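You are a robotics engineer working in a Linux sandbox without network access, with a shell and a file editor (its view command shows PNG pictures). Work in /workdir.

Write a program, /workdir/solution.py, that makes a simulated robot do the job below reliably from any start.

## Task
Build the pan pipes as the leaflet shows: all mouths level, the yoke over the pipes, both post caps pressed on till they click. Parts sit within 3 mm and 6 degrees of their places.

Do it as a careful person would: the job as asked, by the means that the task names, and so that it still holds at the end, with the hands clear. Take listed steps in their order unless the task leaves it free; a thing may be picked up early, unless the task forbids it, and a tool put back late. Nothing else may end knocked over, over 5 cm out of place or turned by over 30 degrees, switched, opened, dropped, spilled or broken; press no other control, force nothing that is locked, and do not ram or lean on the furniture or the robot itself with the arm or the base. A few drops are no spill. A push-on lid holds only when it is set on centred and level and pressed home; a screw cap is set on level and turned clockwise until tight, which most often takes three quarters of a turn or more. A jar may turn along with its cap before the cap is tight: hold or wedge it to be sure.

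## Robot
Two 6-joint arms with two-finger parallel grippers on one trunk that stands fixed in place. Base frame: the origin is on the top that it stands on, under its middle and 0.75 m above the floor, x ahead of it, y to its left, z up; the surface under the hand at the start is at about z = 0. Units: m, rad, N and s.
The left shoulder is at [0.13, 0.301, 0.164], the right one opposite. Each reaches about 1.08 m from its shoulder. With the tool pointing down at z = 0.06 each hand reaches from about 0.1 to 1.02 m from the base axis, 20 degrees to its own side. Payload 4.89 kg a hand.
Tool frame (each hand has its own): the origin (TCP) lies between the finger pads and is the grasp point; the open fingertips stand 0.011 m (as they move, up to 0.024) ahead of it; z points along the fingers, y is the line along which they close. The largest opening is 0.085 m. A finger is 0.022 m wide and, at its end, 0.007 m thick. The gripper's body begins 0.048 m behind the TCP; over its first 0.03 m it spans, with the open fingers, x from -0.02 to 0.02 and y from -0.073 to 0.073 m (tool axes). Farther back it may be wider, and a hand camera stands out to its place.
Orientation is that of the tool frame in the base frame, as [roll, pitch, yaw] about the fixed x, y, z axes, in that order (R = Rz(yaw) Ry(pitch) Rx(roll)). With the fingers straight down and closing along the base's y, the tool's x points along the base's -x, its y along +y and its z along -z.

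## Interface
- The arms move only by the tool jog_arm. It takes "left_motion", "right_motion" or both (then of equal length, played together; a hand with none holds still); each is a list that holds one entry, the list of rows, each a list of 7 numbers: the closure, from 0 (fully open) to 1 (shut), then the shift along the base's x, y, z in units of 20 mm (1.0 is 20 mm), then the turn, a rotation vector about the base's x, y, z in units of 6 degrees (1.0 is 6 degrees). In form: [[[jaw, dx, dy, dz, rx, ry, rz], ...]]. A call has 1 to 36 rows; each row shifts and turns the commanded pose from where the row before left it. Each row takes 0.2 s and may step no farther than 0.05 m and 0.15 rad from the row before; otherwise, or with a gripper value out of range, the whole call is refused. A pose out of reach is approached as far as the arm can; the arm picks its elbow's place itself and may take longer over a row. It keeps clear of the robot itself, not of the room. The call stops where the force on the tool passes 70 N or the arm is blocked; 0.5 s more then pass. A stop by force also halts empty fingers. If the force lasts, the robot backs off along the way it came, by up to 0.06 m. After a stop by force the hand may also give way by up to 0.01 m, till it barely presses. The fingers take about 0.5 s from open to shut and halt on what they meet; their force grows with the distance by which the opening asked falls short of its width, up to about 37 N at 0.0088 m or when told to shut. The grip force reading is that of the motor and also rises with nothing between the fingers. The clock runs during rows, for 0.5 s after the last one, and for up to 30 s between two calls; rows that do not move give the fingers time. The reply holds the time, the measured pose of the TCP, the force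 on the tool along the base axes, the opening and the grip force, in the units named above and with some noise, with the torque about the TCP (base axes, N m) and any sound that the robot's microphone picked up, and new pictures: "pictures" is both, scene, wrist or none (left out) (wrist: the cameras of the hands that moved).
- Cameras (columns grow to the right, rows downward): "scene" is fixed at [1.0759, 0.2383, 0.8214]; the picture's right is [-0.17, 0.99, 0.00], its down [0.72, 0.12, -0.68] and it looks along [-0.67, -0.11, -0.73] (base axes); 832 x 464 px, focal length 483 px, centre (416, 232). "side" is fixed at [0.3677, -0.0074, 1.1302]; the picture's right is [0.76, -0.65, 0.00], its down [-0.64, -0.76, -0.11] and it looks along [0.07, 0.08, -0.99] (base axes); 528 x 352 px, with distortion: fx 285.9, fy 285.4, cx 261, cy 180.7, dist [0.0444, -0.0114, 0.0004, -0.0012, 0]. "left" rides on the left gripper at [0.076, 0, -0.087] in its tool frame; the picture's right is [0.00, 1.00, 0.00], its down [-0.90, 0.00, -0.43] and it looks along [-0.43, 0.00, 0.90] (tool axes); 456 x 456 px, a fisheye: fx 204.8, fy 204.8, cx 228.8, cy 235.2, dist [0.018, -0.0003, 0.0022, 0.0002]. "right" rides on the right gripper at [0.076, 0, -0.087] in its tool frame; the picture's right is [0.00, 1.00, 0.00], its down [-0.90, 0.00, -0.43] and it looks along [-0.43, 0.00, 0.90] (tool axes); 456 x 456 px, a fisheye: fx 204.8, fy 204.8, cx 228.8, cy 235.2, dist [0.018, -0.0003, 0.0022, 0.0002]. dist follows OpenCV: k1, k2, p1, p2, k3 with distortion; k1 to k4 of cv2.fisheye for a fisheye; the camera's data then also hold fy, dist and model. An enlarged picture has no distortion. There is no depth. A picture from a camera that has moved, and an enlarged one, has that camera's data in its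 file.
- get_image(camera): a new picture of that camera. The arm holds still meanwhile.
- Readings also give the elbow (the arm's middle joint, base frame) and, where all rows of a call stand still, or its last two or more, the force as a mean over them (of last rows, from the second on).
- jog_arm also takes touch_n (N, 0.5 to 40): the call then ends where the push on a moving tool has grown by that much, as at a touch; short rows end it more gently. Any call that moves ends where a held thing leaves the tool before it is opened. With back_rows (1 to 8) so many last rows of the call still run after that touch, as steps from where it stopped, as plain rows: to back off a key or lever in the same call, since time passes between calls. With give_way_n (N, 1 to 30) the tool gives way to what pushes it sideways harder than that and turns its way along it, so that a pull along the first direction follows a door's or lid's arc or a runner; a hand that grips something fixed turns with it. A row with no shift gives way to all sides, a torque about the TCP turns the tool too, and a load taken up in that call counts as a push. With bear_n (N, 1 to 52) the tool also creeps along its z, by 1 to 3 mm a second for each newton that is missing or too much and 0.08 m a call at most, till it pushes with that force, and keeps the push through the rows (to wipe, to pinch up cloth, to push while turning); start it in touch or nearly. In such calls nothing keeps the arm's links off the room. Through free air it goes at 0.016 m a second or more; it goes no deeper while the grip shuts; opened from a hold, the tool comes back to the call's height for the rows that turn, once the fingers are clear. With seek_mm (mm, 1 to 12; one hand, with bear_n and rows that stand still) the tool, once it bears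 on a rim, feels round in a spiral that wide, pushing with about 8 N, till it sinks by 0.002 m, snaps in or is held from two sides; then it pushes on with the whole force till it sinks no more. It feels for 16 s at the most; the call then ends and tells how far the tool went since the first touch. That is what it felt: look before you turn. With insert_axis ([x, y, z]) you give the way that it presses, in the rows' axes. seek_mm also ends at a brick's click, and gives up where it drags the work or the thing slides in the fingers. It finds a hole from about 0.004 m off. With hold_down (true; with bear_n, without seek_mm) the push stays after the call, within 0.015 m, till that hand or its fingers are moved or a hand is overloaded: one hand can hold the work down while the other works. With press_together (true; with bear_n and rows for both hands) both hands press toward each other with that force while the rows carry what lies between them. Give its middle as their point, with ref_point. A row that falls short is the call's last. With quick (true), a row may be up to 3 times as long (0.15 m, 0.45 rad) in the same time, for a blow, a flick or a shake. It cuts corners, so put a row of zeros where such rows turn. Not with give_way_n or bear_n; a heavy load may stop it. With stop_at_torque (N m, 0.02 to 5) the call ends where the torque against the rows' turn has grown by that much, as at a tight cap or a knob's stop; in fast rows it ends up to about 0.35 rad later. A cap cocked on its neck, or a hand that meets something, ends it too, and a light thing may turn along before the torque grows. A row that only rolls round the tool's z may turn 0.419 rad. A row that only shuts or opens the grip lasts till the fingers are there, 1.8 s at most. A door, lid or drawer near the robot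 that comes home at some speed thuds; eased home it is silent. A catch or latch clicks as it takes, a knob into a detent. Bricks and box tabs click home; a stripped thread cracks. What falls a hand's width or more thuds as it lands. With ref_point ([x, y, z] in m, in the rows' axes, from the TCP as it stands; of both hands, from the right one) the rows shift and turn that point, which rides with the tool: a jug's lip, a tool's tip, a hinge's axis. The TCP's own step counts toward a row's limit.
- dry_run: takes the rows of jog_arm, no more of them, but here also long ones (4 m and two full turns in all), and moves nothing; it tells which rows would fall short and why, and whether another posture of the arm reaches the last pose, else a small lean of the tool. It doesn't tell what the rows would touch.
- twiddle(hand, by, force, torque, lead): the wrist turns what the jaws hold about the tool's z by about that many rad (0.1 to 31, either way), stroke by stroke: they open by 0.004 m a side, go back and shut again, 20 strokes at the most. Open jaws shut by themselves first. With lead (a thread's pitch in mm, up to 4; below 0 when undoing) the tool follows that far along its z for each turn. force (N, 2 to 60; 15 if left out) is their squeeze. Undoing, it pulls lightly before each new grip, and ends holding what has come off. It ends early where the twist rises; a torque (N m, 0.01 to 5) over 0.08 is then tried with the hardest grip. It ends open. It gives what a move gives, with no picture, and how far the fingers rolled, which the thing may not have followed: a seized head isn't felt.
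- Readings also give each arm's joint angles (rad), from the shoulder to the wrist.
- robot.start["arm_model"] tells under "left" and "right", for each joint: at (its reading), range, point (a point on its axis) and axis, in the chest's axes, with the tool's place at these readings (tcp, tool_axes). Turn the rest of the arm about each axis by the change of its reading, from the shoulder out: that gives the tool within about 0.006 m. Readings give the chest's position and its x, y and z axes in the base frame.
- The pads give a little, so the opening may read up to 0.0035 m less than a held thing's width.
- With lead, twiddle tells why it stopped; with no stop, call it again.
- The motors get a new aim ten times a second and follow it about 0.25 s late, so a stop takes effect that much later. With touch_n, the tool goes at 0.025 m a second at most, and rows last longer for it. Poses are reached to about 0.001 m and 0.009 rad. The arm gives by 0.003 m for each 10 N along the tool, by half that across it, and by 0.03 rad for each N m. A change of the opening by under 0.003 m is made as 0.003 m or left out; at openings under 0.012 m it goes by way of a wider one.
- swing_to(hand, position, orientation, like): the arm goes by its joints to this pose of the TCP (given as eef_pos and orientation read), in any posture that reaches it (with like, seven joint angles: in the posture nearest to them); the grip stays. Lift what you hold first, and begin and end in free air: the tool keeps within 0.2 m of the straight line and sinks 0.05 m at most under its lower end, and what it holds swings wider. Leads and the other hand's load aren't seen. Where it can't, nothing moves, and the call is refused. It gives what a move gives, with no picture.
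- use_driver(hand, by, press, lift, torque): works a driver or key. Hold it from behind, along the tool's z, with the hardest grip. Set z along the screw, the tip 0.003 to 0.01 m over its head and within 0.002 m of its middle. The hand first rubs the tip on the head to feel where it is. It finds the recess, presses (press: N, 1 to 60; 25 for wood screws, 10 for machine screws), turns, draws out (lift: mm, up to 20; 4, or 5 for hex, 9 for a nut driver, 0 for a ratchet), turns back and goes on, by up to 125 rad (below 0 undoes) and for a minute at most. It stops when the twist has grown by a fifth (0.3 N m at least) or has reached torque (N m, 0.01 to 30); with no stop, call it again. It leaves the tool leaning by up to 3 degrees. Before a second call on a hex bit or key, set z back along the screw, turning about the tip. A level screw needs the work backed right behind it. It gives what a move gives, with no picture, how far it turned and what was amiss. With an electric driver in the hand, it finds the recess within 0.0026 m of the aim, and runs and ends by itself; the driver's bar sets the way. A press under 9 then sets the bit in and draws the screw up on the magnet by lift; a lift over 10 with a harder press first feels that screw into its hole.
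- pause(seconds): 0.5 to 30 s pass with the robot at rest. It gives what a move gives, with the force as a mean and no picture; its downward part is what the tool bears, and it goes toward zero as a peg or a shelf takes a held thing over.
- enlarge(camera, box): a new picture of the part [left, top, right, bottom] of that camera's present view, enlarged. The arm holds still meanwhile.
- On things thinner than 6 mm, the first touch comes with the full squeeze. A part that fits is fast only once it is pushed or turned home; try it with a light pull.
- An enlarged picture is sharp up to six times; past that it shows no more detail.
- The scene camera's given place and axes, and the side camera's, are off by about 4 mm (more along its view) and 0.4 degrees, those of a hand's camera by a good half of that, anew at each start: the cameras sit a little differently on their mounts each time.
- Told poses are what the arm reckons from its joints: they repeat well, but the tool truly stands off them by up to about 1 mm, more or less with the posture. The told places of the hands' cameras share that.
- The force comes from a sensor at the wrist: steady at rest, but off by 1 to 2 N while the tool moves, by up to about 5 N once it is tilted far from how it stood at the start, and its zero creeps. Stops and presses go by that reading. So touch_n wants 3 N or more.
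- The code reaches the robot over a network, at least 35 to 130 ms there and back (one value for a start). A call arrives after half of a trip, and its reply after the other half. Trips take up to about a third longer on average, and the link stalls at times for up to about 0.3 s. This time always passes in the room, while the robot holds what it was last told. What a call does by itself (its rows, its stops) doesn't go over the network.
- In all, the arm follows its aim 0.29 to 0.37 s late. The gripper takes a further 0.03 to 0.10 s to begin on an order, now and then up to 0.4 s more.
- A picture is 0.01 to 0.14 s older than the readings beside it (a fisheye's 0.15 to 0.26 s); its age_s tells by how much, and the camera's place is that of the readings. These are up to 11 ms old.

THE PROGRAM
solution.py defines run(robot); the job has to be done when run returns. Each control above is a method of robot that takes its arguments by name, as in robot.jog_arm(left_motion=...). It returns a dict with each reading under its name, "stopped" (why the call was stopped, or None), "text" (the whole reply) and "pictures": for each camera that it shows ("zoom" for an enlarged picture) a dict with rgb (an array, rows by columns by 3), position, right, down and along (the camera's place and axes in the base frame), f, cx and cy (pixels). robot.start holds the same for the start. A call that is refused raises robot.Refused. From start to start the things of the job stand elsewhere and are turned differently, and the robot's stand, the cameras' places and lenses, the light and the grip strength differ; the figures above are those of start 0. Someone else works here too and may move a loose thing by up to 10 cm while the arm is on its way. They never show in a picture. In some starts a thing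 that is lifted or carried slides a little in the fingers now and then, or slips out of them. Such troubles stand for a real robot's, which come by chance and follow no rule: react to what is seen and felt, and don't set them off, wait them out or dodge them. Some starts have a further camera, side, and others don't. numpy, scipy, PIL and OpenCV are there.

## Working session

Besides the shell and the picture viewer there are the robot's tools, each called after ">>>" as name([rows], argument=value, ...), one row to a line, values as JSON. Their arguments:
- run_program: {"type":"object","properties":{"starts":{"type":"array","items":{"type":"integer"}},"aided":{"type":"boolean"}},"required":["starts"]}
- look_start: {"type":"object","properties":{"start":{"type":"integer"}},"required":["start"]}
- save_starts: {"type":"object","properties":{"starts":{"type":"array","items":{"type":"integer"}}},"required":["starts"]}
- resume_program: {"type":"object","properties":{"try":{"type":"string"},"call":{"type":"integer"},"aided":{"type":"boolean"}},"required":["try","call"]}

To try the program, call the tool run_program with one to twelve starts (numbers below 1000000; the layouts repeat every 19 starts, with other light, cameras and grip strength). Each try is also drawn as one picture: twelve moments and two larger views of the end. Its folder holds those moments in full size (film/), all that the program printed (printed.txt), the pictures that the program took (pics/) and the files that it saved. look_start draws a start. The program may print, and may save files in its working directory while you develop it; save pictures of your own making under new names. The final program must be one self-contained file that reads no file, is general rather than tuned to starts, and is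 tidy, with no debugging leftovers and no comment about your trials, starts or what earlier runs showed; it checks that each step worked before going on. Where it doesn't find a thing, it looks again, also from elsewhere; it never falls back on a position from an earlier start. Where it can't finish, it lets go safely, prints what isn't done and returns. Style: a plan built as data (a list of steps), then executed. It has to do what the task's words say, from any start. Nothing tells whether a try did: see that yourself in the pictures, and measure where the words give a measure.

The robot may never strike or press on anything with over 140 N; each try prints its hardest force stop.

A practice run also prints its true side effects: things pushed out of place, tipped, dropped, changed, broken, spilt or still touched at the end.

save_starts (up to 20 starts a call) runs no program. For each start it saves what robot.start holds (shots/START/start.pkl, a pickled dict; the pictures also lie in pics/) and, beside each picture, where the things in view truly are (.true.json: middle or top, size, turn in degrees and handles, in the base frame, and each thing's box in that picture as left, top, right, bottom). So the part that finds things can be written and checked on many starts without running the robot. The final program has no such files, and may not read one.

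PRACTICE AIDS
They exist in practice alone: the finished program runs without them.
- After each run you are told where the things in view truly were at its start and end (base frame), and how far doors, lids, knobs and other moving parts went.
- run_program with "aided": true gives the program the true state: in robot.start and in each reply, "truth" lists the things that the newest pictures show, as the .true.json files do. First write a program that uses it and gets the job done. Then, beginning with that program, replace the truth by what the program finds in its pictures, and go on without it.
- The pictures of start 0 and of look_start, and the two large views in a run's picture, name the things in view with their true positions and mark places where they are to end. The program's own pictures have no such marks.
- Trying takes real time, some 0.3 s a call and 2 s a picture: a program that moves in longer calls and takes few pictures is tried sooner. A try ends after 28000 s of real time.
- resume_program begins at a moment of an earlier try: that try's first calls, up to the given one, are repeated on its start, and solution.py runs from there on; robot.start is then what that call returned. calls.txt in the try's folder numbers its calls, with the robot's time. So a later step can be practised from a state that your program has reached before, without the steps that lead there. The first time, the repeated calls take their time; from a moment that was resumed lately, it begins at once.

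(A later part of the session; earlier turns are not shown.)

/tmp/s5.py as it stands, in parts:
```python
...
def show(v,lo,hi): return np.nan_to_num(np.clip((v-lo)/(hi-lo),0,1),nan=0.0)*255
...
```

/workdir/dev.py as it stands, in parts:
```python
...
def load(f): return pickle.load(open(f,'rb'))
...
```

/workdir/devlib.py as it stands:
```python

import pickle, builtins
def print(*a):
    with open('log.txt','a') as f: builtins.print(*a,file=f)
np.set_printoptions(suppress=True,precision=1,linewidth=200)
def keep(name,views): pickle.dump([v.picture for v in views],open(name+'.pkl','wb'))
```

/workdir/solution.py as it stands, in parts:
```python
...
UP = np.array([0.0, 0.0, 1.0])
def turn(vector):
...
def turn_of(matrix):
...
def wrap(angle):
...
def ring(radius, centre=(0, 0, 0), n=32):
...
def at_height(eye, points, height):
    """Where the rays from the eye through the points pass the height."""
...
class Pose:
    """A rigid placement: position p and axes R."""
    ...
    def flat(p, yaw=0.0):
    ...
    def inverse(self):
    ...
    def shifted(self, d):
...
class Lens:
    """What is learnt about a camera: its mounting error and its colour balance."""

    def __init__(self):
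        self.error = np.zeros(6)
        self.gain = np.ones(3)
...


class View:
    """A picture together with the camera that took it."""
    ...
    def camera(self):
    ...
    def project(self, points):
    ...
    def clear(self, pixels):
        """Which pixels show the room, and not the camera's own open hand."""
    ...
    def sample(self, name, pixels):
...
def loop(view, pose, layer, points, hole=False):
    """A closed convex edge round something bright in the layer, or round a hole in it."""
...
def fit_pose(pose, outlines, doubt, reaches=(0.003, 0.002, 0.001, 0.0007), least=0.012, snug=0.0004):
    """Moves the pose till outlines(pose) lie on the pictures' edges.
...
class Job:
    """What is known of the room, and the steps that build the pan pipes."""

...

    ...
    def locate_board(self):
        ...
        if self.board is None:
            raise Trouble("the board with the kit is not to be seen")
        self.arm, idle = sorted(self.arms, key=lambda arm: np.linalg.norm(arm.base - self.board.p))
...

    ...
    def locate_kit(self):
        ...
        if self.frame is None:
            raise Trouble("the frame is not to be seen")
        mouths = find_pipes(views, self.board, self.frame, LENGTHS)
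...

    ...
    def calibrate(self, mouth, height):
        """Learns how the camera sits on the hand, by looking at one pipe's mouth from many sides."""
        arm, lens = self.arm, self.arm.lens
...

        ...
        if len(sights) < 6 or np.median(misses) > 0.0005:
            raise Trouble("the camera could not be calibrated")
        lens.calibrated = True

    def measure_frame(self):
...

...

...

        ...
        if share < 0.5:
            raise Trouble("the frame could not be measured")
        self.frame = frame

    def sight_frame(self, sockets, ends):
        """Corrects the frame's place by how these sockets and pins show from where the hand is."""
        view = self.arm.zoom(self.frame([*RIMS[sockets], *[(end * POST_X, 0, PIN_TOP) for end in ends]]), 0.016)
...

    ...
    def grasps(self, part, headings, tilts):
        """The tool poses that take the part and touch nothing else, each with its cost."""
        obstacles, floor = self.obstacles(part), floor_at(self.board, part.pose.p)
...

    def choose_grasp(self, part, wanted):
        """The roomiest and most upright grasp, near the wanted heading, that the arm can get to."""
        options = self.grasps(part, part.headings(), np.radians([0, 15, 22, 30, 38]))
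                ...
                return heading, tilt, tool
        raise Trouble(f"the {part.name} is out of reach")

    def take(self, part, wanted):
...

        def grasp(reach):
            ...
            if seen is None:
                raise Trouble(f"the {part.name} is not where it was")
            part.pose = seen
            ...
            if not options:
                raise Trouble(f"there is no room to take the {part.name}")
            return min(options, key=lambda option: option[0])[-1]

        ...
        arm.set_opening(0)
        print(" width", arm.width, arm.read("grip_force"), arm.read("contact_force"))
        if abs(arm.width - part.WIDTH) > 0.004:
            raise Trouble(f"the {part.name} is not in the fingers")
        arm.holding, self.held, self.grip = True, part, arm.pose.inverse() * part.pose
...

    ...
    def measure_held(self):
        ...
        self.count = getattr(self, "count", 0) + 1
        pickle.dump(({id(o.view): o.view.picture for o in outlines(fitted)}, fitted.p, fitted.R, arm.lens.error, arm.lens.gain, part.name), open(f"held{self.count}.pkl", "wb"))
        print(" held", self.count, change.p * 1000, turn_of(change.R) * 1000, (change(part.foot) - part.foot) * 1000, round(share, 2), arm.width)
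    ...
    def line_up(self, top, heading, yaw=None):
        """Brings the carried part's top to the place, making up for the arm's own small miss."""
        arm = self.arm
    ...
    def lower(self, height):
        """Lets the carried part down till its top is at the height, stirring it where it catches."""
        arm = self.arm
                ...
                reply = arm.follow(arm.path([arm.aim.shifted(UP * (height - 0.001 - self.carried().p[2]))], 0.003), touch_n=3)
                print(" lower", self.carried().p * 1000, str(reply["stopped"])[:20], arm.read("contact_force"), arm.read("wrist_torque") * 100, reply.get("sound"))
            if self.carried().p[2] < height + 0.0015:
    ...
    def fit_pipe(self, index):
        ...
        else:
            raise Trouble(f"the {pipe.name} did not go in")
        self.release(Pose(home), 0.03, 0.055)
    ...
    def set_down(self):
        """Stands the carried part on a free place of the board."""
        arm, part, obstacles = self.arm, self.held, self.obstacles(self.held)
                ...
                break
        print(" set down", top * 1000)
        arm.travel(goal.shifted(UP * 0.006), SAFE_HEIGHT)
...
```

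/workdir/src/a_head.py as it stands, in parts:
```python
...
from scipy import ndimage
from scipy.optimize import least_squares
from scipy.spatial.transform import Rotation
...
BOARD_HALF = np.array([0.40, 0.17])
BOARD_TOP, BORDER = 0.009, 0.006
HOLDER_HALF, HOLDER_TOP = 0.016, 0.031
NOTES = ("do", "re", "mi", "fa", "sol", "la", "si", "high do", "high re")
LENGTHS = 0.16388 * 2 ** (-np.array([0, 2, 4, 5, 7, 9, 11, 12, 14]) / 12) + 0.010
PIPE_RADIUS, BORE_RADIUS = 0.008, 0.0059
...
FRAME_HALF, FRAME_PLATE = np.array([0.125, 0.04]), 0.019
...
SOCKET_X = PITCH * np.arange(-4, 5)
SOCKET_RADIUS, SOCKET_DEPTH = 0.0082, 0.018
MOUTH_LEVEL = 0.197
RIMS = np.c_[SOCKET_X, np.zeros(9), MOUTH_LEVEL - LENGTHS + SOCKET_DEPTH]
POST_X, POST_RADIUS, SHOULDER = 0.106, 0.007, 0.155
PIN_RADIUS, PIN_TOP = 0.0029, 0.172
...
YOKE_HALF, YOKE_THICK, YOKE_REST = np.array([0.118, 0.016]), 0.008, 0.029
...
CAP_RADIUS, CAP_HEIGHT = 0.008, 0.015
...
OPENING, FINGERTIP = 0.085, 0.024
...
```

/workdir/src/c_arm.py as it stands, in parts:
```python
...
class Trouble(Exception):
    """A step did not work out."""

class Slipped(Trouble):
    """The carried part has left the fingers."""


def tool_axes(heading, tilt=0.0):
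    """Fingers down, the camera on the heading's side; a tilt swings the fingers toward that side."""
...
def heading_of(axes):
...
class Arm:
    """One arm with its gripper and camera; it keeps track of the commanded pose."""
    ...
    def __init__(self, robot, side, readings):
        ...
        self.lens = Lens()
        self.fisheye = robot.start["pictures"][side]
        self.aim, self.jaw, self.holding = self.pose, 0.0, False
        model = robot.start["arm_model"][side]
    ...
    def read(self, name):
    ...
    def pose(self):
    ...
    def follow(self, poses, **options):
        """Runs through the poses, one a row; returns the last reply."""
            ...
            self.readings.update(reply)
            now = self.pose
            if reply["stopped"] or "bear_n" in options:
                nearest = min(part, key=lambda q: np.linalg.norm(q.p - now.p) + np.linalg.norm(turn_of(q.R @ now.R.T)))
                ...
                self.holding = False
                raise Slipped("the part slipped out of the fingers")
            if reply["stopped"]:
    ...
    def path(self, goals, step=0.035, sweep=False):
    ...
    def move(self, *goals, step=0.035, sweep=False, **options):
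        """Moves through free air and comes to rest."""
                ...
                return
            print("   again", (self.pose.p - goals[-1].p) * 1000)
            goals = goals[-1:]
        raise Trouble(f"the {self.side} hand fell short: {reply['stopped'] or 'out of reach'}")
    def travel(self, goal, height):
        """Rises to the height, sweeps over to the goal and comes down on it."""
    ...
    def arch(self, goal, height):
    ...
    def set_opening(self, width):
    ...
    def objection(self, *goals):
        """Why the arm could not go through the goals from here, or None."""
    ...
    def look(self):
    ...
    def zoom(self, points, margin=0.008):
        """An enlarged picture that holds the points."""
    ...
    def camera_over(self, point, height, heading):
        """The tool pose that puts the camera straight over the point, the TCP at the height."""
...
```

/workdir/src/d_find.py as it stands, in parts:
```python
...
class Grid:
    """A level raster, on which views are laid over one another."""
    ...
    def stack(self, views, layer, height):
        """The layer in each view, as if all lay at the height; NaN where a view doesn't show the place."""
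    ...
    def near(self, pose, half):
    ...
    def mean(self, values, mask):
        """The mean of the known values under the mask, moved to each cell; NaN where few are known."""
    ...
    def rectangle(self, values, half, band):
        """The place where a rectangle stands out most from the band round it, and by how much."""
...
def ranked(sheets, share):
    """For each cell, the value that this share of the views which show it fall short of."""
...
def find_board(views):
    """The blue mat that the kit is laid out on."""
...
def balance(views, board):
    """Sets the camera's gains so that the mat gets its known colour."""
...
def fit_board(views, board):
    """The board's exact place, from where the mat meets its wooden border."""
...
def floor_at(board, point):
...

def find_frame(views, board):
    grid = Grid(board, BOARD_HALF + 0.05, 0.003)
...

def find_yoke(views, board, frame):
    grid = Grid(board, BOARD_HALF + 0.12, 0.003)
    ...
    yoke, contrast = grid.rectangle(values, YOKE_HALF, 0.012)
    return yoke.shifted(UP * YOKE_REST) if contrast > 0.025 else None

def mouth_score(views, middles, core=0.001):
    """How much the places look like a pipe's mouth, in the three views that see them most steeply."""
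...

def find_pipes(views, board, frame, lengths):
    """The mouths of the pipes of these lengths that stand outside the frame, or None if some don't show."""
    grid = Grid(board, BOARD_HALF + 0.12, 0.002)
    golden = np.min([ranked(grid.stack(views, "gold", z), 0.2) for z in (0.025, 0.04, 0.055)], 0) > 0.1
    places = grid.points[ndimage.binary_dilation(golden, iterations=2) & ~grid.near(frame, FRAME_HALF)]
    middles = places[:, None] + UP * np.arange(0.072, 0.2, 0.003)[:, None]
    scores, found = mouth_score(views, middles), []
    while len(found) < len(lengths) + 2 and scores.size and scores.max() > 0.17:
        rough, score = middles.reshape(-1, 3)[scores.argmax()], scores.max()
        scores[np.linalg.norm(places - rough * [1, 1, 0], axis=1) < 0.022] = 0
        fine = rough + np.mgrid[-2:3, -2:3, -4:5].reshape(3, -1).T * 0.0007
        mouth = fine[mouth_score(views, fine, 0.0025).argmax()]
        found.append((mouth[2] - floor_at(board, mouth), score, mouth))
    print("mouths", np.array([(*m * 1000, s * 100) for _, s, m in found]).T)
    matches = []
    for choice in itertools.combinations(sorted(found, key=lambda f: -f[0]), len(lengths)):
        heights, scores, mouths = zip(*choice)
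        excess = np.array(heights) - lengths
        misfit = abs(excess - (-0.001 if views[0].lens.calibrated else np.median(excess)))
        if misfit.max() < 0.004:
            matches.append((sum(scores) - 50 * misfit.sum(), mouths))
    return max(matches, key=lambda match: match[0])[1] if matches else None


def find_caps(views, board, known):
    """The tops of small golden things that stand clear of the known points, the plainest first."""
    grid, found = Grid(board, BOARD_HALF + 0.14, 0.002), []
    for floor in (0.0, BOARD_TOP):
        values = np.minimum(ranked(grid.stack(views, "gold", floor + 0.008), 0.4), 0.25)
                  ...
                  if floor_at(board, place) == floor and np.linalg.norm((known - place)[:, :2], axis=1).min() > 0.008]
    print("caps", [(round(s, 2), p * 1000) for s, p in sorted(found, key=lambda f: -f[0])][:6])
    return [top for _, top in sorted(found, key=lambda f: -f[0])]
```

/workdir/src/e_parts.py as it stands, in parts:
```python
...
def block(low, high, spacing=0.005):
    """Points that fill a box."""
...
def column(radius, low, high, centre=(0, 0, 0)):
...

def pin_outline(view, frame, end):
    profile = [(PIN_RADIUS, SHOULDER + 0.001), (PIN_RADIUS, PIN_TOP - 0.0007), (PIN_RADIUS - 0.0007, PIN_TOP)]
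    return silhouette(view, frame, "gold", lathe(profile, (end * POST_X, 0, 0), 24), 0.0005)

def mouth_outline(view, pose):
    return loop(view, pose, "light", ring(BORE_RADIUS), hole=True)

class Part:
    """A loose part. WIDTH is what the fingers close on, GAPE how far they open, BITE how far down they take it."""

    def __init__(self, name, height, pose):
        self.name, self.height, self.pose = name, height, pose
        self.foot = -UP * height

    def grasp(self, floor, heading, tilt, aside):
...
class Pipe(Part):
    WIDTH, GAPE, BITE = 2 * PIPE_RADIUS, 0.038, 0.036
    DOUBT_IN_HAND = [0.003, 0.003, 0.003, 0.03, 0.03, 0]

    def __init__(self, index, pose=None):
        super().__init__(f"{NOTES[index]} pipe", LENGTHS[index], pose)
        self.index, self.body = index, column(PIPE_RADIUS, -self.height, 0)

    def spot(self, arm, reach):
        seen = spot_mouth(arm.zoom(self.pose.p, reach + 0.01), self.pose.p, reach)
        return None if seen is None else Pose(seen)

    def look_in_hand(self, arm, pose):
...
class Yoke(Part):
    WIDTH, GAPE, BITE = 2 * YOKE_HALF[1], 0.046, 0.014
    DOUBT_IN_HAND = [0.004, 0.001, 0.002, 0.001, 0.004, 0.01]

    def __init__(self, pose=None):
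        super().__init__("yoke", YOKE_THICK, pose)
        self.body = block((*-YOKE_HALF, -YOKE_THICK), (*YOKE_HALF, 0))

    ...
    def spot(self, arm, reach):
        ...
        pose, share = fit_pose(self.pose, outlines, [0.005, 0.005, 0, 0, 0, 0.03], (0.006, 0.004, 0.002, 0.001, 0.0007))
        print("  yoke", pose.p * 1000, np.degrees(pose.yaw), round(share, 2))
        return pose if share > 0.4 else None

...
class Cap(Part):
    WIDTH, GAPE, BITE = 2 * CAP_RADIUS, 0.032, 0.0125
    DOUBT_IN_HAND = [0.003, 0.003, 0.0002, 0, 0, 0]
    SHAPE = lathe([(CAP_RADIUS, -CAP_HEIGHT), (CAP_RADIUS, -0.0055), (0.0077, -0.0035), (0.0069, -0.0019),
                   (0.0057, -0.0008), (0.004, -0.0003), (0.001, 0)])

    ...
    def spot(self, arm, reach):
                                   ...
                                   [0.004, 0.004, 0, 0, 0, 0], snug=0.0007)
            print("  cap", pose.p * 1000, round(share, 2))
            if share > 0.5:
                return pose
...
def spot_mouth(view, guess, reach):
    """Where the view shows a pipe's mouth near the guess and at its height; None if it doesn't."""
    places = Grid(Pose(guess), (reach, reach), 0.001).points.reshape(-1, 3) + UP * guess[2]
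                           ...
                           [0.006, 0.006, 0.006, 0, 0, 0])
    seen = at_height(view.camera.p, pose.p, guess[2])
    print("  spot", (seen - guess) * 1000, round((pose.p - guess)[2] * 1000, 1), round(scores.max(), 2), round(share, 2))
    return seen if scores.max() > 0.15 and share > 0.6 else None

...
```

```bash
cd /workdir && cp -r src src_ctx2 && python3 - <<'EOF'
import re
def sub(path, a, b, n=1):
    s=open(path).read()
    assert s.count(a)>=1, (path,a)
    open(path,'w').write(s.replace(a,b) if n==0 else s.replace(a,b,n))

sub('src/a_head.py','from scipy.optimize import least_squares','from scipy.optimize import least_squares, linear_sum_assignment')

# arm
sub('src/c_arm.py','''class Slipped(Trouble):
    """The carried part has left the fingers."""


''','')
sub('src/c_arm.py','self.aim, self.jaw, self.holding = self.pose, 0.0, False','self.aim, self.jaw, self.holding, self.clicks = self.pose, 0.0, False, 0')
sub('src/c_arm.py','''            now = self.pose
            if reply["stopped"] or''','''            self.clicks += any(sound in str(reply.get("heard")) for sound in ("snap", "click"))
            if reply.get("heard"): print("   HEARD", reply["heard"], reply["time"], self.pose.p * 1000)  # dev
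            now = self.pose
            if reply["stopped"] or''')
sub('src/c_arm.py','''                raise Slipped("the part slipped out of the fingers")''','''                print("   SLIP", reply["time"], self.pose.p * 1000, reply["stopped"])  # dev
                raise Trouble("the part slipped out of the fingers")''')
sub('src/c_arm.py','''            print("   again", (self.pose.p - goals[-1].p) * 1000)
''','''            print("   again", (self.pose.p - goals[-1].p) * 1000)  # dev
''')

# find
s=open('src/d_find.py').read()
i=s.index('def find_frame'); j=s.index('def find_yoke')
s=s[:i]+'''def find_frame(views, board, filled, yaw):
    """The frame's rough place. The dark sockets tell its ends apart; once some are filled, its last yaw does."""
    grid = Grid(board, BOARD_HALF + 0.08, 0.003)
    values = np.clip(ranked(grid.stack(views, "warm", FRAME_PLATE), 0.3), -0.05, 0.1)
    frame, contrast = grid.rectangle(values, FRAME_HALF, 0.015)
    print("find frame", frame.p * 1000, np.degrees(frame.yaw), contrast)  # dev
    if contrast < 0.06:
        return None
    if filled:
        return frame * Pose.flat((0, 0, 0), np.pi * (np.cos(frame.yaw - yaw) < 0))

    def darkness(pose):
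        middles, rims = pose(RIMS), pose(RIMS[:, None] + [(0, -0.011, 0), (0, 0.011, 0)])
        return sum(((view.sample("light", view.project(rims)).mean(1) - view.sample("light", view.project(middles)))
                    * view.clear(view.project(middles))).sum() for view in views)

    shifts = [(dx, dy, 0) for dx in np.arange(-2, 3) * 0.003 for dy in np.arange(-2, 3) * 0.003]
    return max((frame * Pose.flat(shift, spin) for shift in shifts for spin in (0, np.pi)), key=darkness)


'''+s[j:]
s=s.replace('''    return yoke.shifted(UP * YOKE_REST) if''','''    print("find yoke", yoke.p * 1000, np.degrees(yoke.yaw), contrast)  # dev
    return yoke.shifted(UP * YOKE_REST) if''')
i=s.index('def find_pipes'); j=s.index('def find_caps')
s=s[:i]+'''def find_pipes(views, board, frame, lengths):
    """The mouths of the pipes of these lengths that stand outside the frame; None for one that doesn't show."""
    grid = Grid(board, BOARD_HALF + 0.12, 0.002)
    golden = np.min([ranked(grid.stack(views, "gold", z), 0.2) for z in (0.025, 0.04, 0.055)], 0) > 0.1
    places = grid.points[ndimage.binary_dilation(golden, iterations=2) & ~grid.near(frame, FRAME_HALF)]
    middles = places[:, None] + UP * np.arange(0.072, 0.2, 0.003)[:, None]
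    scores, mouths, merits = mouth_score(views, middles), [], []
    while len(mouths) < len(lengths) + 2 and scores.size and scores.max() > 0.2:
        rough = middles.reshape(-1, 3)[scores.argmax()]
        merits.append(scores.max())
        scores[np.linalg.norm(places - rough * [1, 1, 0], axis=1) < 0.022] = 0
        fine = rough + np.mgrid[-2:3, -2:3, -4:5].reshape(3, -1).T * 0.0007
        mouths.append(fine[mouth_score(views, fine, 0.0025).argmax()])
    print("mouths", np.array([(*m * 1000, s * 100) for s, m in zip(merits, mouths)]).T)  # dev
    heights = np.array([mouth[2] - floor_at(board, mouth) for mouth in mouths])

    def match(offset):
        misfit = abs(heights - offset - np.array(lengths)[:, None])
        gain = np.where(misfit < 0.0045, np.array(merits) - 30 * misfit, 0)
        pairs = {i: k for i, k in zip(*linear_sum_assignment(gain, maximize=True)) if gain[i, k] > 0}
        return sum(gain[pair] for pair in pairs.items()), pairs

    offsets = [-0.001] if views[0].lens.calibrated else np.arange(-0.016, 0.016, 0.001)
    pairs = max(map(match, offsets), key=lambda result: result[0])[1]
    return [mouths[pairs[i]] if i in pairs else None for i in range(len(lengths))]


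'''+s[j:]
s=s.replace('''    print("caps", [(round(s, 2), p * 1000) for s, p in sorted(found, key=lambda f: -f[0])][:6])
    return [top for _, top in sorted(found, key=lambda f: -f[0])]
''','''    print("caps", [(round(float(s), 2), p * 1000) for s, p in sorted(found, key=lambda f: -f[0])][:6])  # dev
    tops = []
    for _, top in sorted(found, key=lambda f: -f[0]):
        if all(np.linalg.norm(top - other) > 2 * CAP_RADIUS for other in tops):
            tops.append(top)
    return tops
''')
open('src/d_find.py','w').write(s)

# parts
s=open('src/e_parts.py').read()
s=s.replace('''    """A loose part. WIDTH is what the fingers close on, GAPE how far they open, BITE how far down they take it."""

    def __init__(self, name, height, pose):
        self.name, self.height, self.pose = name, height, pose
        self.foot = -UP * height
''','''    """A part of the kit, with its place in the frame's axes and its pose while it is not fitted there.

    WIDTH is what the fingers close on, GAPE how far they open, BITE how far down they take it.
    """

    def __init__(self, name, height, place):
        self.name, self.height, self.foot, self.place = name, height, -UP * height, Pose(place)
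        self.pose, self.fitted = None, False
''')
s=s.replace('''    def __init__(self, index, pose=None):
        super().__init__(f"{NOTES[index]} pipe", LENGTHS[index], pose)
        self.index, self.body = index, column(PIPE_RADIUS, -self.height, 0)

    def spot(self, arm, reach):
        seen = spot_mouth(arm.zoom(self.pose.p, reach + 0.01), self.pose.p, reach)
        return None if seen is None else Pose(seen)
''','''    def __init__(self, index):
        super().__init__(f"{NOTES[index]} pipe", LENGTHS[index], (SOCKET_X[index], 0, MOUTH_LEVEL))
        self.body = column(PIPE_RADIUS, -self.height, 0)

    def spot(self, arm, reach):
        view = arm.zoom(self.pose.p, reach + 0.01)
        seen = spot_mouth(view, self.pose.p, reach)
        if seen is None or abs(seen[2] - self.pose.p[2]) > 0.004:
            return None
        return Pose(at_height(view.camera.p, seen, self.pose.p[2]))
''')
s=s.replace('''    def __init__(self, pose=None):
        super().__init__("yoke", YOKE_THICK, pose)''','''    def __init__(self):
        super().__init__("yoke", YOKE_THICK, (0, 0, SHOULDER + YOKE_THICK))''')
s=s.replace('''    def __init__(self, pose=None):
        super().__init__("post cap", CAP_HEIGHT, pose)
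        self.body = column(CAP_RADIUS, -CAP_HEIGHT, 0)''','''    def __init__(self, end):
        super().__init__("post cap", CAP_HEIGHT, (end * POST_X, 0, SHOULDER + YOKE_THICK + CAP_HEIGHT))
        self.body, self.clicked = column(CAP_RADIUS, -CAP_HEIGHT, 0), False''')
s=s.replace('''np.degrees(pose.yaw), round(share, 2))
''','''np.degrees(pose.yaw), round(share, 2))  # dev
''').replace('''pose.p * 1000, round(share, 2))
''','''pose.p * 1000, round(share, 2))  # dev
''')
s=s.replace('''    """Where the view shows a pipe's mouth near the guess and at its height; None if it doesn't."""''','''    """Where the view shows a pipe's mouth near the guess; None if it doesn't."""''')
s=s.replace('''    seen = at_height(view.camera.p, pose.p, guess[2])
    print("  spot", (seen - guess) * 1000, round((pose.p - guess)[2] * 1000, 1), round(scores.max(), 2), round(share, 2))
    return seen if scores''','''    print("  spot", (at_height(view.camera.p, pose.p, guess[2]) - guess) * 1000, round((pose.p - guess)[2] * 1000, 1), round(scores.max(), 2), round(share, 2))  # dev
    return pose.p if scores''')
open('src/e_parts.py','w').write(s)
EOF
cat > src/f_job.py <<'EOF'
# ---------------------------------------------------------------- the job

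SAFE_HEIGHT = 0.26
TWIST = 0.06 * np.array([1, 2, 1, 0, -1, -2, -1, 0])
ENDS = (-1, 1)


class Job:
    """What is known of the room, and the steps that build the pan pipes."""

    def __init__(self, robot):
        self.robot, readings = robot, dict(robot.start)
        self.arms = [Arm(robot, side, readings) for side in ("left", "right")]
        self.arm, self.board, self.frame, self.held, self.grip = self.arms[0], None, None, None, None
        self.pipes, self.yoke, self.caps = [Pipe(i) for i in range(len(NOTES))], Yoke(), {end: Cap(end) for end in ENDS}
        self.parts = [*self.pipes, self.yoke, *self.caps.values()]
        self.stands, self.surveys = np.zeros((0, 3)), 0

    def home(self, part):
        return self.frame * part.place

    def obstacles(self, but=None):
        poses = {part: self.home(part) if part.fitted else part.pose for part in self.parts if part is not but}
        return np.vstack([self.stands, self.frame(frame_body())]
                         + [pose(part.body) for part, pose in poses.items() if pose is not None])

    def cruise(self):
        """The height at which the hand, and what it holds, passes over everything."""
        hang = 0 if self.held is None else self.arm.pose.p[2] - self.carried()(self.held.foot)[2]
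        return max(SAFE_HEIGHT, MOUTH_LEVEL + 0.015 + hang)

    # -- getting to know the room

    def locate_board(self):
        views = [View(picture, Lens()) for picture in self.robot.start["pictures"].values()]
        self.board = find_board(views)
        for arm in self.arms:
            if self.board is None:
                arm.travel(Pose((0.42, 0.7 * arm.base[1], 0.40), tool_axes(np.pi)), 0.40)
                views.append(arm.look())
                self.board = find_board(views[-2:])
        if self.board is None:
            raise Trouble("the board with the kit is not to be seen")
        self.arm, idle = sorted(self.arms, key=lambda arm: np.linalg.norm(arm.base - self.board.p))
        idle.travel(Pose(idle.base + (0.36, 0.3 * idle.base[1], 0.38), tool_axes(np.pi)), 0.38)

    def survey(self):
        """Pictures of the whole board from a zigzag of stations, which are other ones each time."""
        shift, height = 0.05 * np.sin(2 * self.surveys), max(0.28, self.cruise())
        stations = [self.board((x + shift, 0, 0)) + (0.075 * ((k + self.surveys) % 2), 0, 0)
                    for k, x in enumerate(np.linspace(-0.36, 0.36, 7))]
        if np.linalg.norm(stations[0] - self.arm.pose.p) > np.linalg.norm(stations[-1] - self.arm.pose.p):
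            stations.reverse()
        self.surveys, views = self.surveys + 1, []
        for station in stations:
            self.arm.travel(self.arm.camera_over(station, height, np.pi), height)
            views.append(self.arm.look())
        keep(f"survey{self.surveys}", views)  # dev
        return views

    def place_frame(self, views):
        frame = find_frame(views, self.board, any(part.fitted for part in self.parts), self.frame and self.frame.yaw)
        if frame is None:
            raise Trouble("the frame is not to be seen")
        self.frame = frame

    def locate_kit(self):
        """Finds the frame and the parts that are not fitted yet."""
        views = self.survey()
        if not self.arm.lens.calibrated:
            balance(views, self.board)
            self.place_frame(views)
            mouth = find_pipes(views, self.board, self.frame, LENGTHS)[0]
            if mouth is None:
                raise Trouble("the longest pipe is not to be seen")
            self.calibrate(mouth, floor_at(self.board, mouth) + LENGTHS[0])
            self.board = fit_board(views, self.board)
            print("board", self.board.p * 1000, np.degrees(self.board.yaw))  # dev
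        self.place_frame(views)
        if self.held is None:
            self.place_parts(views)
        self.measure_frame()

    def place_parts(self, views):
        loose = [part for part in self.parts if not part.fitted]
        pipes, caps = ([part for part in loose if isinstance(part, kind)] for kind in (Pipe, Cap))
        for part in loose:
            part.pose = None
        holder = block((-HOLDER_HALF, -HOLDER_HALF, 0), (HOLDER_HALF, HOLDER_HALF, HOLDER_TOP))
        sleeper = block((-0.005, -0.025, -YOKE_REST), (0.005, 0.025, -YOKE_THICK))
        stands = [self.stands]
        for pipe, mouth in zip(pipes, pipes and find_pipes(views, self.board, self.frame, [p.height for p in pipes])):
            if mouth is not None:
                pipe.pose = Pose([*mouth[:2], floor_at(self.board, mouth) + pipe.height])
                stands.append(Pose.flat(mouth * [1, 1, 0], self.board.yaw)(holder))
        if self.yoke in loose:
            self.yoke.pose = find_yoke(views, self.board, self.frame)
            if self.yoke.pose is not None:
                stands += [self.yoke.pose(sleeper + (x, 0, 0)) for x in (-0.09, 0.09)]
        self.stands = np.vstack(stands)
        for cap, top in zip(caps, find_caps(views, self.board, self.obstacles())):
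            cap.pose = Pose(top)

    def calibrate(self, mouth, height):
        """Learns how the camera sits on the hand, by looking at one pipe's mouth from many sides."""
        arm, lens = self.arm, self.arm.lens
        mouth, sights = np.array([*mouth[:2], height]), []

        def solve():
            def misses(x):
                lens.error = x[:6]
                spread = [(view.project([*x[6:], height]) - pixel) / view.focal * np.linalg.norm(view.told.p - mouth)
                          for view, pixel in sights]
                return np.r_[np.concatenate(spread) / 0.0003, x[:3] / 0.004, x[3:6] / 0.005]

            fit = least_squares(misses, np.r_[lens.error, mouth[:2]], x_scale=0.001, loss="soft_l1", f_scale=2.0)
            mouth[:2] = fit.x[6:]
            return np.abs(misses(fit.x)[:-6]) * 0.0003

        for heading, rise, ahead, aside in ((180, 0.06, 0.04, 0), (180, 0.16, 0.07, 0.06), (90, 0.16, 0, -0.06),
                                            (90, 0.05, 0.08, 0), (180, 0.05, 0, -0.04), (270, 0.17, 0.08, -0.06),
                                            (270, 0.16, 0, 0.05), (270, 0.05, 0.08, 0.04), (270, 0.05, 0, 0)):
            axes = tool_axes(np.radians(heading))
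            goal = Pose(mouth + UP * rise - axes @ (ahead, aside, 0), axes)
            if arm.solve(goal) is None or arm.objection(*arm.arch(goal, height + 0.05)):
                continue
            arm.travel(goal, height + 0.05)
            view = arm.zoom(mouth, 0.03)
            seen = spot_mouth(view, mouth, 0.02)
            if seen is not None:
                sights.append((view, view.project(seen)))
                misses = solve()
        keep("calib", [v for v, _ in sights])  # dev
        if sights: print("calib", len(sights), lens.error * 1000, misses * 1000, mouth * 1000)  # dev
        if len(sights) < 6 or np.median(misses) > 0.0005:
            lens.error = np.zeros(6)
            raise Trouble("the camera could not be calibrated")
        lens.calibrated = True

    def frame_outlines(self, view, frame, sockets, ends):
        """The edges of these sockets and pins, or of the pipes' mouths where the sockets are filled."""
        return [pin_outline(view, frame, end, self.yoke.fitted) for end in ends if not self.caps[end].fitted] + [
            mouth_outline(view, frame, self.pipes[i].place.p) if self.pipes[i].fitted else socket_outline(view, frame, i)
            for i in sockets]

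    def measure_frame(self):
        arm, height, views = self.arm, self.cruise(), []
        heading = self.frame.yaw % (2 * np.pi)
        for end, aside in ((-1, 0.04), (-1, -0.04), (1, -0.04), (1, 0.04)):
            arm.travel(arm.camera_over(self.frame((0.07 * end, aside, 0)), height, heading), height)
            points = [(end * POST_X, 0, PIN_TOP), RIMS[4 + 4 * end], RIMS[4 + end]]
            views.append((end, arm.zoom(self.frame(points), 0.016)))

        def outlines(sockets):
            return lambda frame: [edge for end, view in views
                                  for edge in self.frame_outlines(view, frame, [4 + end * i for i in sockets], [end])]

        keep(f"frame{self.surveys}", [v for _, v in views])  # dev
        frame, _ = fit_pose(self.frame, outlines([]), [0.01, 0.01, 0, 0, 0, 0.05], (0.007, 0.005, 0.003, 0.002, 0.001))
        frame, share = fit_pose(frame, outlines([1, 2, 3, 4]), [0.002, 0.002, 0, 0, 0, 0.01], (0.001, 0.0007))
        print("frame", frame.p * 1000, np.degrees(frame.yaw), round(share, 2))  # dev
        if share < 0.5:
            raise Trouble("the frame could not be measured")
        self.frame = frame

    def sight_frame(self, sockets, ends):
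        """Corrects the frame's place by how these sockets and pins show from where the hand is."""
        view = self.arm.zoom(self.frame([*RIMS[sockets], *[(end * POST_X, 0, PIN_TOP) for end in ends]]), 0.016)
        frame, share = fit_pose(self.frame, lambda f: self.frame_outlines(view, f, sockets, ends),
                                [0.002, 0.002, 0, 0, 0, 0], (0.0012, 0.0009, 0.0007))
        print("  frame", (frame.p - self.frame.p) * 1000, round(share, 2))  # dev
        if share < 0.35:
            raise Trouble("the frame is not where it was")
        self.frame = frame

    # -- taking and carrying

    def grasps(self, part, headings, tilts):
        """The tool poses that take the part and touch nothing else, each with its cost."""
        obstacles, floor = self.obstacles(part), floor_at(self.board, part.pose.p)
        if floor < BOARD_TOP:
            rims = [rectangle(BOARD_HALF - inset, BOARD_TOP, 0.003) for inset in np.arange(0, 0.05, 0.003)]
            obstacles = np.vstack([obstacles, self.board(np.vstack([rectangle(BOARD_HALF, 0.004, 0.003), *rims]))])
        obstacles = obstacles[np.linalg.norm((obstacles - part.pose.p)[:, :2], axis=1) < 0.25]
        for heading, tilt in itertools.product(headings, tilts):
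            for rank, aside in enumerate((0.005, 0.007, 0.009) if tilt else (0, 0.003, -0.003, 0.006, -0.006)):
                tool = part.grasp(floor, heading, tilt, aside)
                room = clearance(tool, part.GAPE, obstacles)
                if room > 0.0005:
                    yield 0.5 * (tilt > 0) + tilt + 0.05 * rank + 0.001 / room, heading, tilt, tool
                if room > 0.01:
                    break

    def choose_grasp(self, part, wanted):
        """The roomiest and most upright grasp, near the wanted heading, that the arm can get to."""
        options = self.grasps(part, part.headings(), np.radians([0, 15, 22, 30, 38]))
        for cost, heading, tilt, tool in sorted(options, key=lambda o: o[0] + 0.1 * abs(wrap(o[1] - wanted))):
            if self.arm.solve(tool) is None:
                continue
            why = self.arm.objection(*self.arm.arch(tool, SAFE_HEIGHT))
            print(" grasp", part.name, round(np.degrees(heading)), round(np.degrees(tilt)), round(cost, 2), str(why)[:200])  # dev
            if not why:
                return heading, tilt, tool
        raise Trouble(f"the {part.name} is out of reach")

    def take(self, part, wanted):
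        """Gets the part into the fingers, from where it lies or from its place on the frame."""
        arm = self.arm
        if self.held is part:
            return
        if part.fitted:
            part.pose, part.fitted = self.home(part), False
        if part.pose is None:
            raise Trouble(f"the {part.name} is not to be seen")
        heading, tilt, goal = self.choose_grasp(part, wanted)

        def spot(reach):
            seen = part.spot(arm, reach)
            if seen is None:
                raise Trouble(f"the {part.name} is not where it was")
            moved, part.pose = np.linalg.norm(seen.p - part.pose.p), seen
            return moved

        arm.jaw = 1 - part.GAPE / OPENING
        arm.travel(goal.shifted(UP * (part.BITE + 0.02)), SAFE_HEIGHT)
        spot(0.02)
        options = list(self.grasps(part, [min(part.headings(), key=lambda h: abs(wrap(h - heading)))], [tilt]))
        if not options:
            raise Trouble(f"there is no room to take the {part.name}")
        goal = min(options, key=lambda option: option[0])[-1]
        arm.move(goal.shifted(UP * (part.BITE + 0.004)))
        arm.move(goal, touch_n=8)
        if spot(0.005) > 0.003:
            raise Trouble(f"the {part.name} has moved")
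        arm.set_opening(0)
        print(" width", arm.width, arm.read("grip_force"), arm.read("contact_force"))  # dev
        if abs(arm.width - part.WIDTH) > 0.004:
            raise Trouble(f"the {part.name} is not in the fingers")
        arm.holding, self.held, self.grip = True, part, arm.pose.inverse() * part.pose

    def carried(self):
        return self.arm.pose * self.grip

    def measure_held(self):
        """Finds how the part sits in the fingers; it may have sunk or swung there."""
        arm, part, expected = self.arm, self.held, self.carried()
        outlines, best = part.look_in_hand(arm, expected), (0.0, None)
        for sink, swing in itertools.product(part.SINKS, part.SWINGS):
            start = arm.pose * Pose(R=turn([0, swing, 0])) * self.grip
            fitted, share = fit_pose(start.shifted(-UP * sink), outlines, part.DOUBT_IN_HAND, (0.005, 0.003, 0.002, 0.001, 0.0007))
            best = max(best, (share, fitted), key=lambda result: result[0])
            if share > 0.72:
                break
        share, fitted = best
        fitted = fitted or expected  # dev
        change = expected.inverse() * fitted  # dev
        self.count = getattr(self, "count", 0) + 1  # dev
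        pickle.dump(({id(o.view): o.view.picture for o in outlines(fitted)}, fitted.p, fitted.R, arm.lens.error, arm.lens.gain, part.name), open(f"held{self.count}.pkl", "wb"))  # dev
        print(" held", self.count, change.p * 1000, turn_of(change.R) * 1000, (change(part.foot) - part.foot) * 1000, round(share, 2), arm.width, sink, swing)  # dev
        if share < 0.45:
            raise Trouble(f"the {part.name} can't be made out in the fingers")
        self.grip = arm.pose.inverse() * fitted

    def release(self, pose, opening, rise):
        self.held.pose, self.held = pose, None
        self.arm.set_opening(opening)
        self.arm.move(self.arm.aim.shifted(UP * rise))

    def release_home(self, opening, rise):
        """Lets go of the part at its place, and looks whether it stays there."""
        part = self.held
        part.fitted = True
        self.release(self.home(part), opening, rise)
        seen = part.spot(self.arm, 0.008)
        if seen is None or np.linalg.norm(seen.p - part.pose.p) > 0.003:
            raise Trouble(f"the {part.name} does not sit in its place")

    def line_up(self, top, heading, yaw=None):
        """Brings the carried part's top to the place, making up for the arm's own small miss."""
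        arm = self.arm
        arm.move(tool_for(self.grip, top, heading, yaw))
        for _ in range(2):
            miss = (top + self.held.foot - self.carried()(self.held.foot)) * [1, 1, 0]
            print(" miss", miss * 1000)  # dev
            if np.linalg.norm(miss) < 0.0006:
                break
            arm.move(arm.aim.shifted(miss))

    def lower(self, height):
        """Lets the carried part down till its top is at the height, stirring it where it catches."""
        arm = self.arm
        line = arm.aim
        for radius in (0, 0.001, 0.0015, 0.002):
            if radius:
                start = Pose([*line.p[:2], arm.aim.p[2]], line.R)
                reply = arm.follow([start.shifted(d) for d in np.tile(ring(radius, n=6), (2, 1))] + [start],
                                   bear_n=3, insert_axis=[0, 0, -1])
                print(" stir", self.carried().p * 1000, reply["stopped"], arm.read("contact_force"))  # dev
            if self.carried().p[2] > height + 0.0015:
                reply = arm.follow(arm.path([arm.aim.shifted(UP * (height - 0.001 - self.carried().p[2]))], 0.003), touch_n=3)
                print(" lower", self.carried().p * 1000, str(reply["stopped"])[:20], arm.read("contact_force"), arm.read("wrist_torque") * 100)  # dev
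            if self.carried().p[2] < height + 0.0015:
                return True
        return False

    def twist_in(self, height):
        """Bears on the carried pipe and twists it to and fro while it sinks; True if its mouth gets to the height."""
        arm, axes, before = self.arm, self.arm.aim.R, np.inf
        while height + 0.0015 < self.carried().p[2] < before - 0.004:
            before = self.carried().p[2]
            reply = arm.follow([Pose(arm.aim.p, turn(UP * a) @ axes) for a in np.tile(TWIST, 3)], bear_n=4, insert_axis=[0, 0, -1])
            print(" after", self.carried()(self.held.foot) * 1000, round((self.carried().p[2] - height) * 1000, 1), reply["stopped"], arm.read("contact_force"))  # dev
        return self.carried().p[2] < height + 0.0025

    def set_down(self):
        """Stands the carried part on a free place of the board."""
        arm, part, obstacles = self.arm, self.held, self.obstacles(self.held)
        places = Grid(self.board, BOARD_HALF - 0.04, 0.02).points.reshape(-1, 3)
        room = np.array([np.linalg.norm((obstacles - place)[:, :2], axis=1).min() for place in places])
        heading = heading_of(arm.pose.R)
        for place in places[np.argsort(-room)]:
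            top = place + UP * (BOARD_TOP + part.height)
            goal = tool_for(self.grip, top, heading)
            if (np.linalg.norm(place - arm.base) > 0.3 and clearance(goal, part.GAPE, obstacles) > 0.015
                    and arm.solve(goal) is not None and not arm.objection(*arm.arch(goal, self.cruise()))):
                break
        else:
            raise Trouble(f"there is no free place for the {part.name}")
        print(" set down", top * 1000)  # dev
        arm.travel(goal.shifted(UP * 0.012), self.cruise())
        arm.follow(arm.path([goal.shifted(-UP * 0.003)], 0.002), touch_n=4)
        print(" down", self.carried().p * 1000, arm.read("contact_force"))  # dev
        self.release(Pose([*self.carried().p[:2], top[2]]), part.GAPE, 0.04)

    # -- building

    def fit_pipe(self, index):
        arm, pipe, heading = self.arm, self.pipes[index], self.frame.yaw % (2 * np.pi)
        self.take(pipe, heading)
        height = self.cruise()
        arm.travel(tool_for(self.grip, self.home(pipe).p + UP * (pipe.height + 0.015), heading), height)
        self.measure_held()
        for _ in range(3):
            home = self.home(pipe).p
            arm.move(tool_for(self.grip, [*home[:2], self.carried().p[2]], heading),
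                     tool_for(self.grip, home + UP * (SOCKET_DEPTH + 0.02), heading), step=0.02)
            self.measure_held()
            self.sight_frame(list(range(index + 1, 9))[:3], [1] * (index > 5))
            self.line_up(self.home(pipe).p + UP * (SOCKET_DEPTH + 0.002), heading)
            if self.twist_in(MOUTH_LEVEL):
                return self.release_home(0.03, 0.055)
        raise Trouble(f"the {pipe.name} did not go in")

    def fit_yoke(self):
        arm, yoke, yaw = self.arm, self.yoke, self.frame.yaw
        self.take(yoke, yaw)
        heading = min((yaw + np.array([0, np.pi])) % (2 * np.pi), key=lambda h: abs(h - heading_of(arm.pose.R)))
        over_pipes = self.frame((0, 0, MOUTH_LEVEL + YOKE_THICK + 0.003))
        arm.move(arm.aim.shifted(UP * 0.04))
        self.measure_held()
        arm.travel(tool_for(self.grip, over_pipes + UP * 0.012, heading, yaw), SAFE_HEIGHT)
        self.measure_held()
        self.line_up(over_pipes, heading, yaw)
        if not self.lower(yoke.place.p[2]):
            raise Trouble("the yoke did not go over the pipes")
        self.release_home(yoke.GAPE, 0.07)

    def outward(self, end):
        return (self.frame.yaw + (end < 0) * np.pi) % (2 * np.pi)

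    def fit_cap(self, end):
        arm, cap, heading = self.arm, self.caps[end], self.outward(end)
        self.take(cap, heading)
        if self.grip.lean < np.pi - 0.1:
            self.set_down()
            self.take(cap, heading)
        over_pin = PIN_TOP + CAP_HEIGHT + 0.002
        for _ in range(3):
            arm.travel(tool_for(self.grip, [*self.home(cap).p[:2], over_pin + 0.02], heading), arm.aim.p[2] if _ else SAFE_HEIGHT)
            self.measure_held()
            self.sight_frame([], [end])
            self.line_up([*self.home(cap).p[:2], over_pin], heading)
            if self.lower(cap.place.p[2] + 0.004):
                clicks = arm.clicks
                arm.follow([arm.aim] * 8, bear_n=8)
                print(" seated", (self.carried().p - self.home(cap).p) * 1000, arm.read("contact_force"))  # dev
                cap.clicked = arm.clicks > clicks
                return self.release_home(cap.GAPE, 0.03)
            # The cap stands on the pin's top, which tells how high it sits in the fingers.
            self.grip = arm.pose.inverse() * self.carried().shifted(UP * (PIN_TOP - self.carried()(cap.foot)[2]))
        raise Trouble("the cap did not go onto its post")

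    def press_cap(self, end):
        """Presses on the cap with the shut fingertips, ever harder, till it clicks."""
        arm, cap, clicks = self.arm, self.caps[end], self.arm.clicks
        if cap.clicked:
            return
        above = Pose(self.home(cap).p + UP * (FINGERTIP + 0.03), tool_axes(self.outward(end)))
        arm.jaw = 1.0
        arm.travel(above, SAFE_HEIGHT)
        arm.move(above.shifted(-UP * 0.022))
        for force in (10, 25, 38, 52):
            arm.follow([arm.aim] * 8, bear_n=force)
            print(" press", force, (arm.pose.p - UP * FINGERTIP - self.home(cap).p) * 1000, arm.read("contact_force"))  # dev
            cap.clicked = arm.clicks > clicks
            if cap.clicked:
                break
        arm.move(arm.aim.shifted(UP * 0.03))
        if not cap.clicked:
            raise Trouble("the cap did not click")

    def withdraw(self):
        """Lifts the empty hand well clear of the work."""
        arm = self.arm
        arm.move(Pose([*arm.aim.p[:2], max(arm.aim.p[2], SAFE_HEIGHT + 0.06)], arm.aim.R))
        arm.set_opening(OPENING)

    # -- when a step fails

    def recover(self):
        """Backs out upward and looks the whole board over again."""
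        arm = self.arm
        if not arm.holding:
            self.held = None
            arm.set_opening(max(arm.width, 0.03))
        arm.move(Pose([*arm.aim.p[:2], max(arm.aim.p[2], self.cruise())], arm.aim.R))
        if self.held is None:
            arm.jaw = 0.0
        if self.arm.lens.calibrated:
            self.locate_kit()

    def let_go(self):
        if self.arm.holding:
            self.set_down()
        self.withdraw()


EOF
cat > src/g_run.py <<'EOF'
# ---------------------------------------------------------------- the plan

ATTEMPTS = 5

PLAN = [
    ("find the board", Job.locate_board),
    ("find the frame and the parts", Job.locate_kit),
    *[(f"set in the {note} pipe", Job.fit_pipe, index) for index, note in enumerate(NOTES)],
    ("lay the yoke over the pipes", Job.fit_yoke),
    ("put on the first cap", Job.fit_cap, -1),
    ("press the first cap till it clicks", Job.press_cap, -1),
    ("put on the second cap", Job.fit_cap, 1),
    ("press the second cap till it clicks", Job.press_cap, 1),
    ("lift the hand clear", Job.withdraw),
]


def perform(job, name, action, *arguments):
    """Carries out one step, looking round anew after each failure; tells whether it worked."""
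    for attempt in range(ATTEMPTS):
        try:
            if attempt:
                job.recover()
            action(job, *arguments)
            return True
        except (Trouble, job.robot.Refused) as trouble:
            print(f"Trying to {name}: {trouble}.")
    return False


def run(robot):
    job = Job(robot)
    for number, step in enumerate(PLAN):
        if not perform(job, *step):
            try:
                job.let_go()
            except (Trouble, robot.Refused) as trouble:
                print(f"Letting go: {trouble}.")
            print("Not done:", "; ".join(name for name, *_ in PLAN[number:]))
            return
    print("The pan pipes are built.")
EOF
python3 - <<'EOF'
s=open('/workdir/src/e_parts.py').read()
s=s.replace('''def pin_outline(view, frame, end):
    profile = [(PIN_RADIUS, SHOULDER + 0.001), (PIN_RADIUS, PIN_TOP - 0.0007), (PIN_RADIUS - 0.0007, PIN_TOP)]''','''def pin_outline(view, frame, end, yoked):
    profile = [(PIN_RADIUS, SHOULDER + 0.001 + yoked * 0.004), (PIN_RADIUS, PIN_TOP - 0.0007), (PIN_RADIUS - 0.0007, PIN_TOP)]''')
s=s.replace('''def mouth_outline(view, pose):
    return loop(view, pose, "light", ring(BORE_RADIUS), hole=True)''','''def mouth_outline(view, pose, middle=(0, 0, 0)):
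    return loop(view, pose, "light", ring(BORE_RADIUS, middle), hole=True)''')
s=s.replace('''    DOUBT_IN_HAND = [0.003, 0.003, 0.003, 0.03, 0.03, 0]
''','''    DOUBT_IN_HAND = [0.003, 0.003, 0.003, 0.03, 0.03, 0]
    SINKS, SWINGS = (0, 0.006, 0.012, 0.018, -0.006), (0, 0.05, -0.05, 0.1, -0.1)
''').replace('''    DOUBT_IN_HAND = [0.004, 0.001, 0.002, 0.001, 0.004, 0.01]
''','''    DOUBT_IN_HAND = [0.004, 0.001, 0.002, 0.001, 0.004, 0.01]
    SINKS, SWINGS = (0, 0.005), (0, 0.05, -0.05, 0.1, -0.1)
''').replace('''    DOUBT_IN_HAND = [0.003, 0.003, 0.0002, 0, 0, 0]
''','''    DOUBT_IN_HAND = [0.003, 0.003, 0.0002, 0, 0, 0]
    SINKS, SWINGS = (0, 0.004), (0,)
''')
open('/workdir/src/e_parts.py','w').write(s)
EOF
cat > build.sh <<'EOF'
#!/bin/bash
# build.sh            -> final, dev lines stripped
# build.sh dev/x.py   -> dev build with logging and the override
if [ -n "$1" ]; then cat /workdir/src/*.py /workdir/devlib.py "$1" > /workdir/solution.py
else cat /workdir/src/*.py | grep -v '# dev$' > /workdir/solution.py; fi
python3 -m py_compile /workdir/solution.py
EOF
cat > dev/t2.py <<'EOF'
RESUME = None
def run(robot):
    import traceback
    job=Job.__new__(Job); first=0
    class P(pickle.Pickler):
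        def persistent_id(s,o):
            if o is robot: return 'robot'
            if isinstance(o,type) and o.__name__ in globals() and globals()[o.__name__] is o and o.__module__==Job.__module__: return o.__name__
        def reducer_override(s,o):
            if type(o).__module__==Job.__module__ and not isinstance(o,type): return (object.__new__,(type(o),),o.__dict__)
            return NotImplemented
    class U(pickle.Unpickler):
        def persistent_load(s,k): return robot if k=='robot' else globals()[k]
    if RESUME:
        first=RESUME[1]; job.__dict__.update(U(open(f'/workdir/runs/{RESUME[0]}/state{first}.pkl','rb')).load())
    else: job.__init__(robot)
    try:
        for n,step in list(enumerate(PLAN))[first:]:
            try:
                P(open(f'state{n}.pkl','wb')).dump(dict(job.__dict__))
            except Exception as e: print('nostate',repr(e))
            print("STEP",n,step[0],job.arms[0].readings['time'])
            if not perform(job,*step):
                print("GAVE UP"); job.let_go(); return
        print("DONE", job.arms[0].readings['time'])
    except Exception:
        print(traceback.format_exc())
EOF
sed -i 's/^ATTEMPTS = 5/ATTEMPTS = 5/' src/g_run.py; cat >> devlib.py <<'EOF'
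ATTEMPTS = 3
EOF
./build.sh dev/t2.py; cat dev.py; python3 -m pyflakes solution.py 2>/dev/null | head
```

```text
import itertools, pickle, glob, json, sys
import cv2, numpy as np
from scipy import ndimage
from scipy.optimize import least_squares
from scipy.spatial.transform import Rotation
from mont import mont
np.set_printoptions(suppress=True,precision=2,linewidth=160)
def load(f): return pickle.load(open(f,'rb'))
for _f in sorted(glob.glob('/workdir/src/*.py')): exec(compile(open(_f).read(),_f,'exec'))
def draw(view,pose,outs,scale=2,im=None):
    if im is None: im=cv2.resize(view.picture['rgb'][:,:,::-1].copy(),None,fx=scale,fy=scale,interpolation=cv2.INTER_CUBIC)
    for o in outs:
        if o.view is view:
            for u in (view.project(pose(o.points))+0.5)*scale-0.5:
                if abs(u).max()<5000: cv2.circle(im,tuple(int(v) for v in np.round(u)),1 if scale>1 else 0,(0,255,0),-1)
    return im
Y0={0:.06,2:.26}
for s in (3,4,11,18):Y0[s]=.11
for s in (5,6,8,10,13,14,16):Y0[s]=.16
for s in (1,7,9,12,15,17):Y0[s]=.31
def pic(f):
    d=json.load(open(f.replace('.png','.json'))); d['rgb']=cv2.imread(f)[:,:,::-1].copy(); return d
```

```bash
cd /workdir && sed -i 's/from scipy.optimize import least_squares/from scipy.optimize import least_squares, linear_sum_assignment/' dev.py && cat > /tmp/t.py <<'EOF'
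exec(open('/workdir/dev.py').read())
import time
lens=Lens(); views=[View(p,lens) for p in load('runs/015_start12/survey.pkl')]
board=Pose.flat((.325,.31,0),-np.pi/2)
balance(views,board)
t=time.time();f=find_frame(views,board,False,None);print(time.time()-t)
print(find_pipes(views,board,f,LENGTHS));print(time.time()-t)
lens.error=np.array([-3.5,-1.3,-8.2,4.6,-1.8,-0.2])/1000; lens.calibrated=True
print(find_pipes(views,board,f,LENGTHS[5:]))
EOF
python3 /tmp/t.py
```

```text
find frame [366. 313.   0.] -89.99999999999999 0.1356661
0.8017468452453613
mouths [[410.3  311.   310.3  311.   410.3  410.3  411.   311.   310.3 ]
 [524.   593.3  663.3  523.3  104.   593.3   34.   -36.   104.  ]
 [174.7  140.1   96.7  118.4   92.8   83.1  132.   106.4  154.4 ]
 [ 53.63  50.71  48.87  47.02  42.15  40.63  37.66  36.86  36.67]]
[array([0.41, 0.52, 0.17]), array([0.31, 0.1 , 0.15]), array([0.31, 0.59, 0.14]), array([0.41, 0.03, 0.13]), array([0.31, 0.52, 0.12]), array([ 0.31, -0.04,  0.11]), array([0.31, 0.66, 0.1 ]), array([0.41, 0.1 , 0.09]), array([0.41, 0.59, 0.08])]
3.1385178565979004
mouths [[405.   305.   304.3  305.   405.   404.3 ]
 [520.   589.3  659.3  519.3  100.   589.3 ]
 [180.7  146.8  103.4  125.3   97.4   89.1 ]
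 [ 54.32  51.34  50.04  46.74  41.86  40.47]]
[None, array([0.3 , 0.66, 0.1 ]), array([0.41, 0.1 , 0.1 ]), array([0.4 , 0.59, 0.09])]
```

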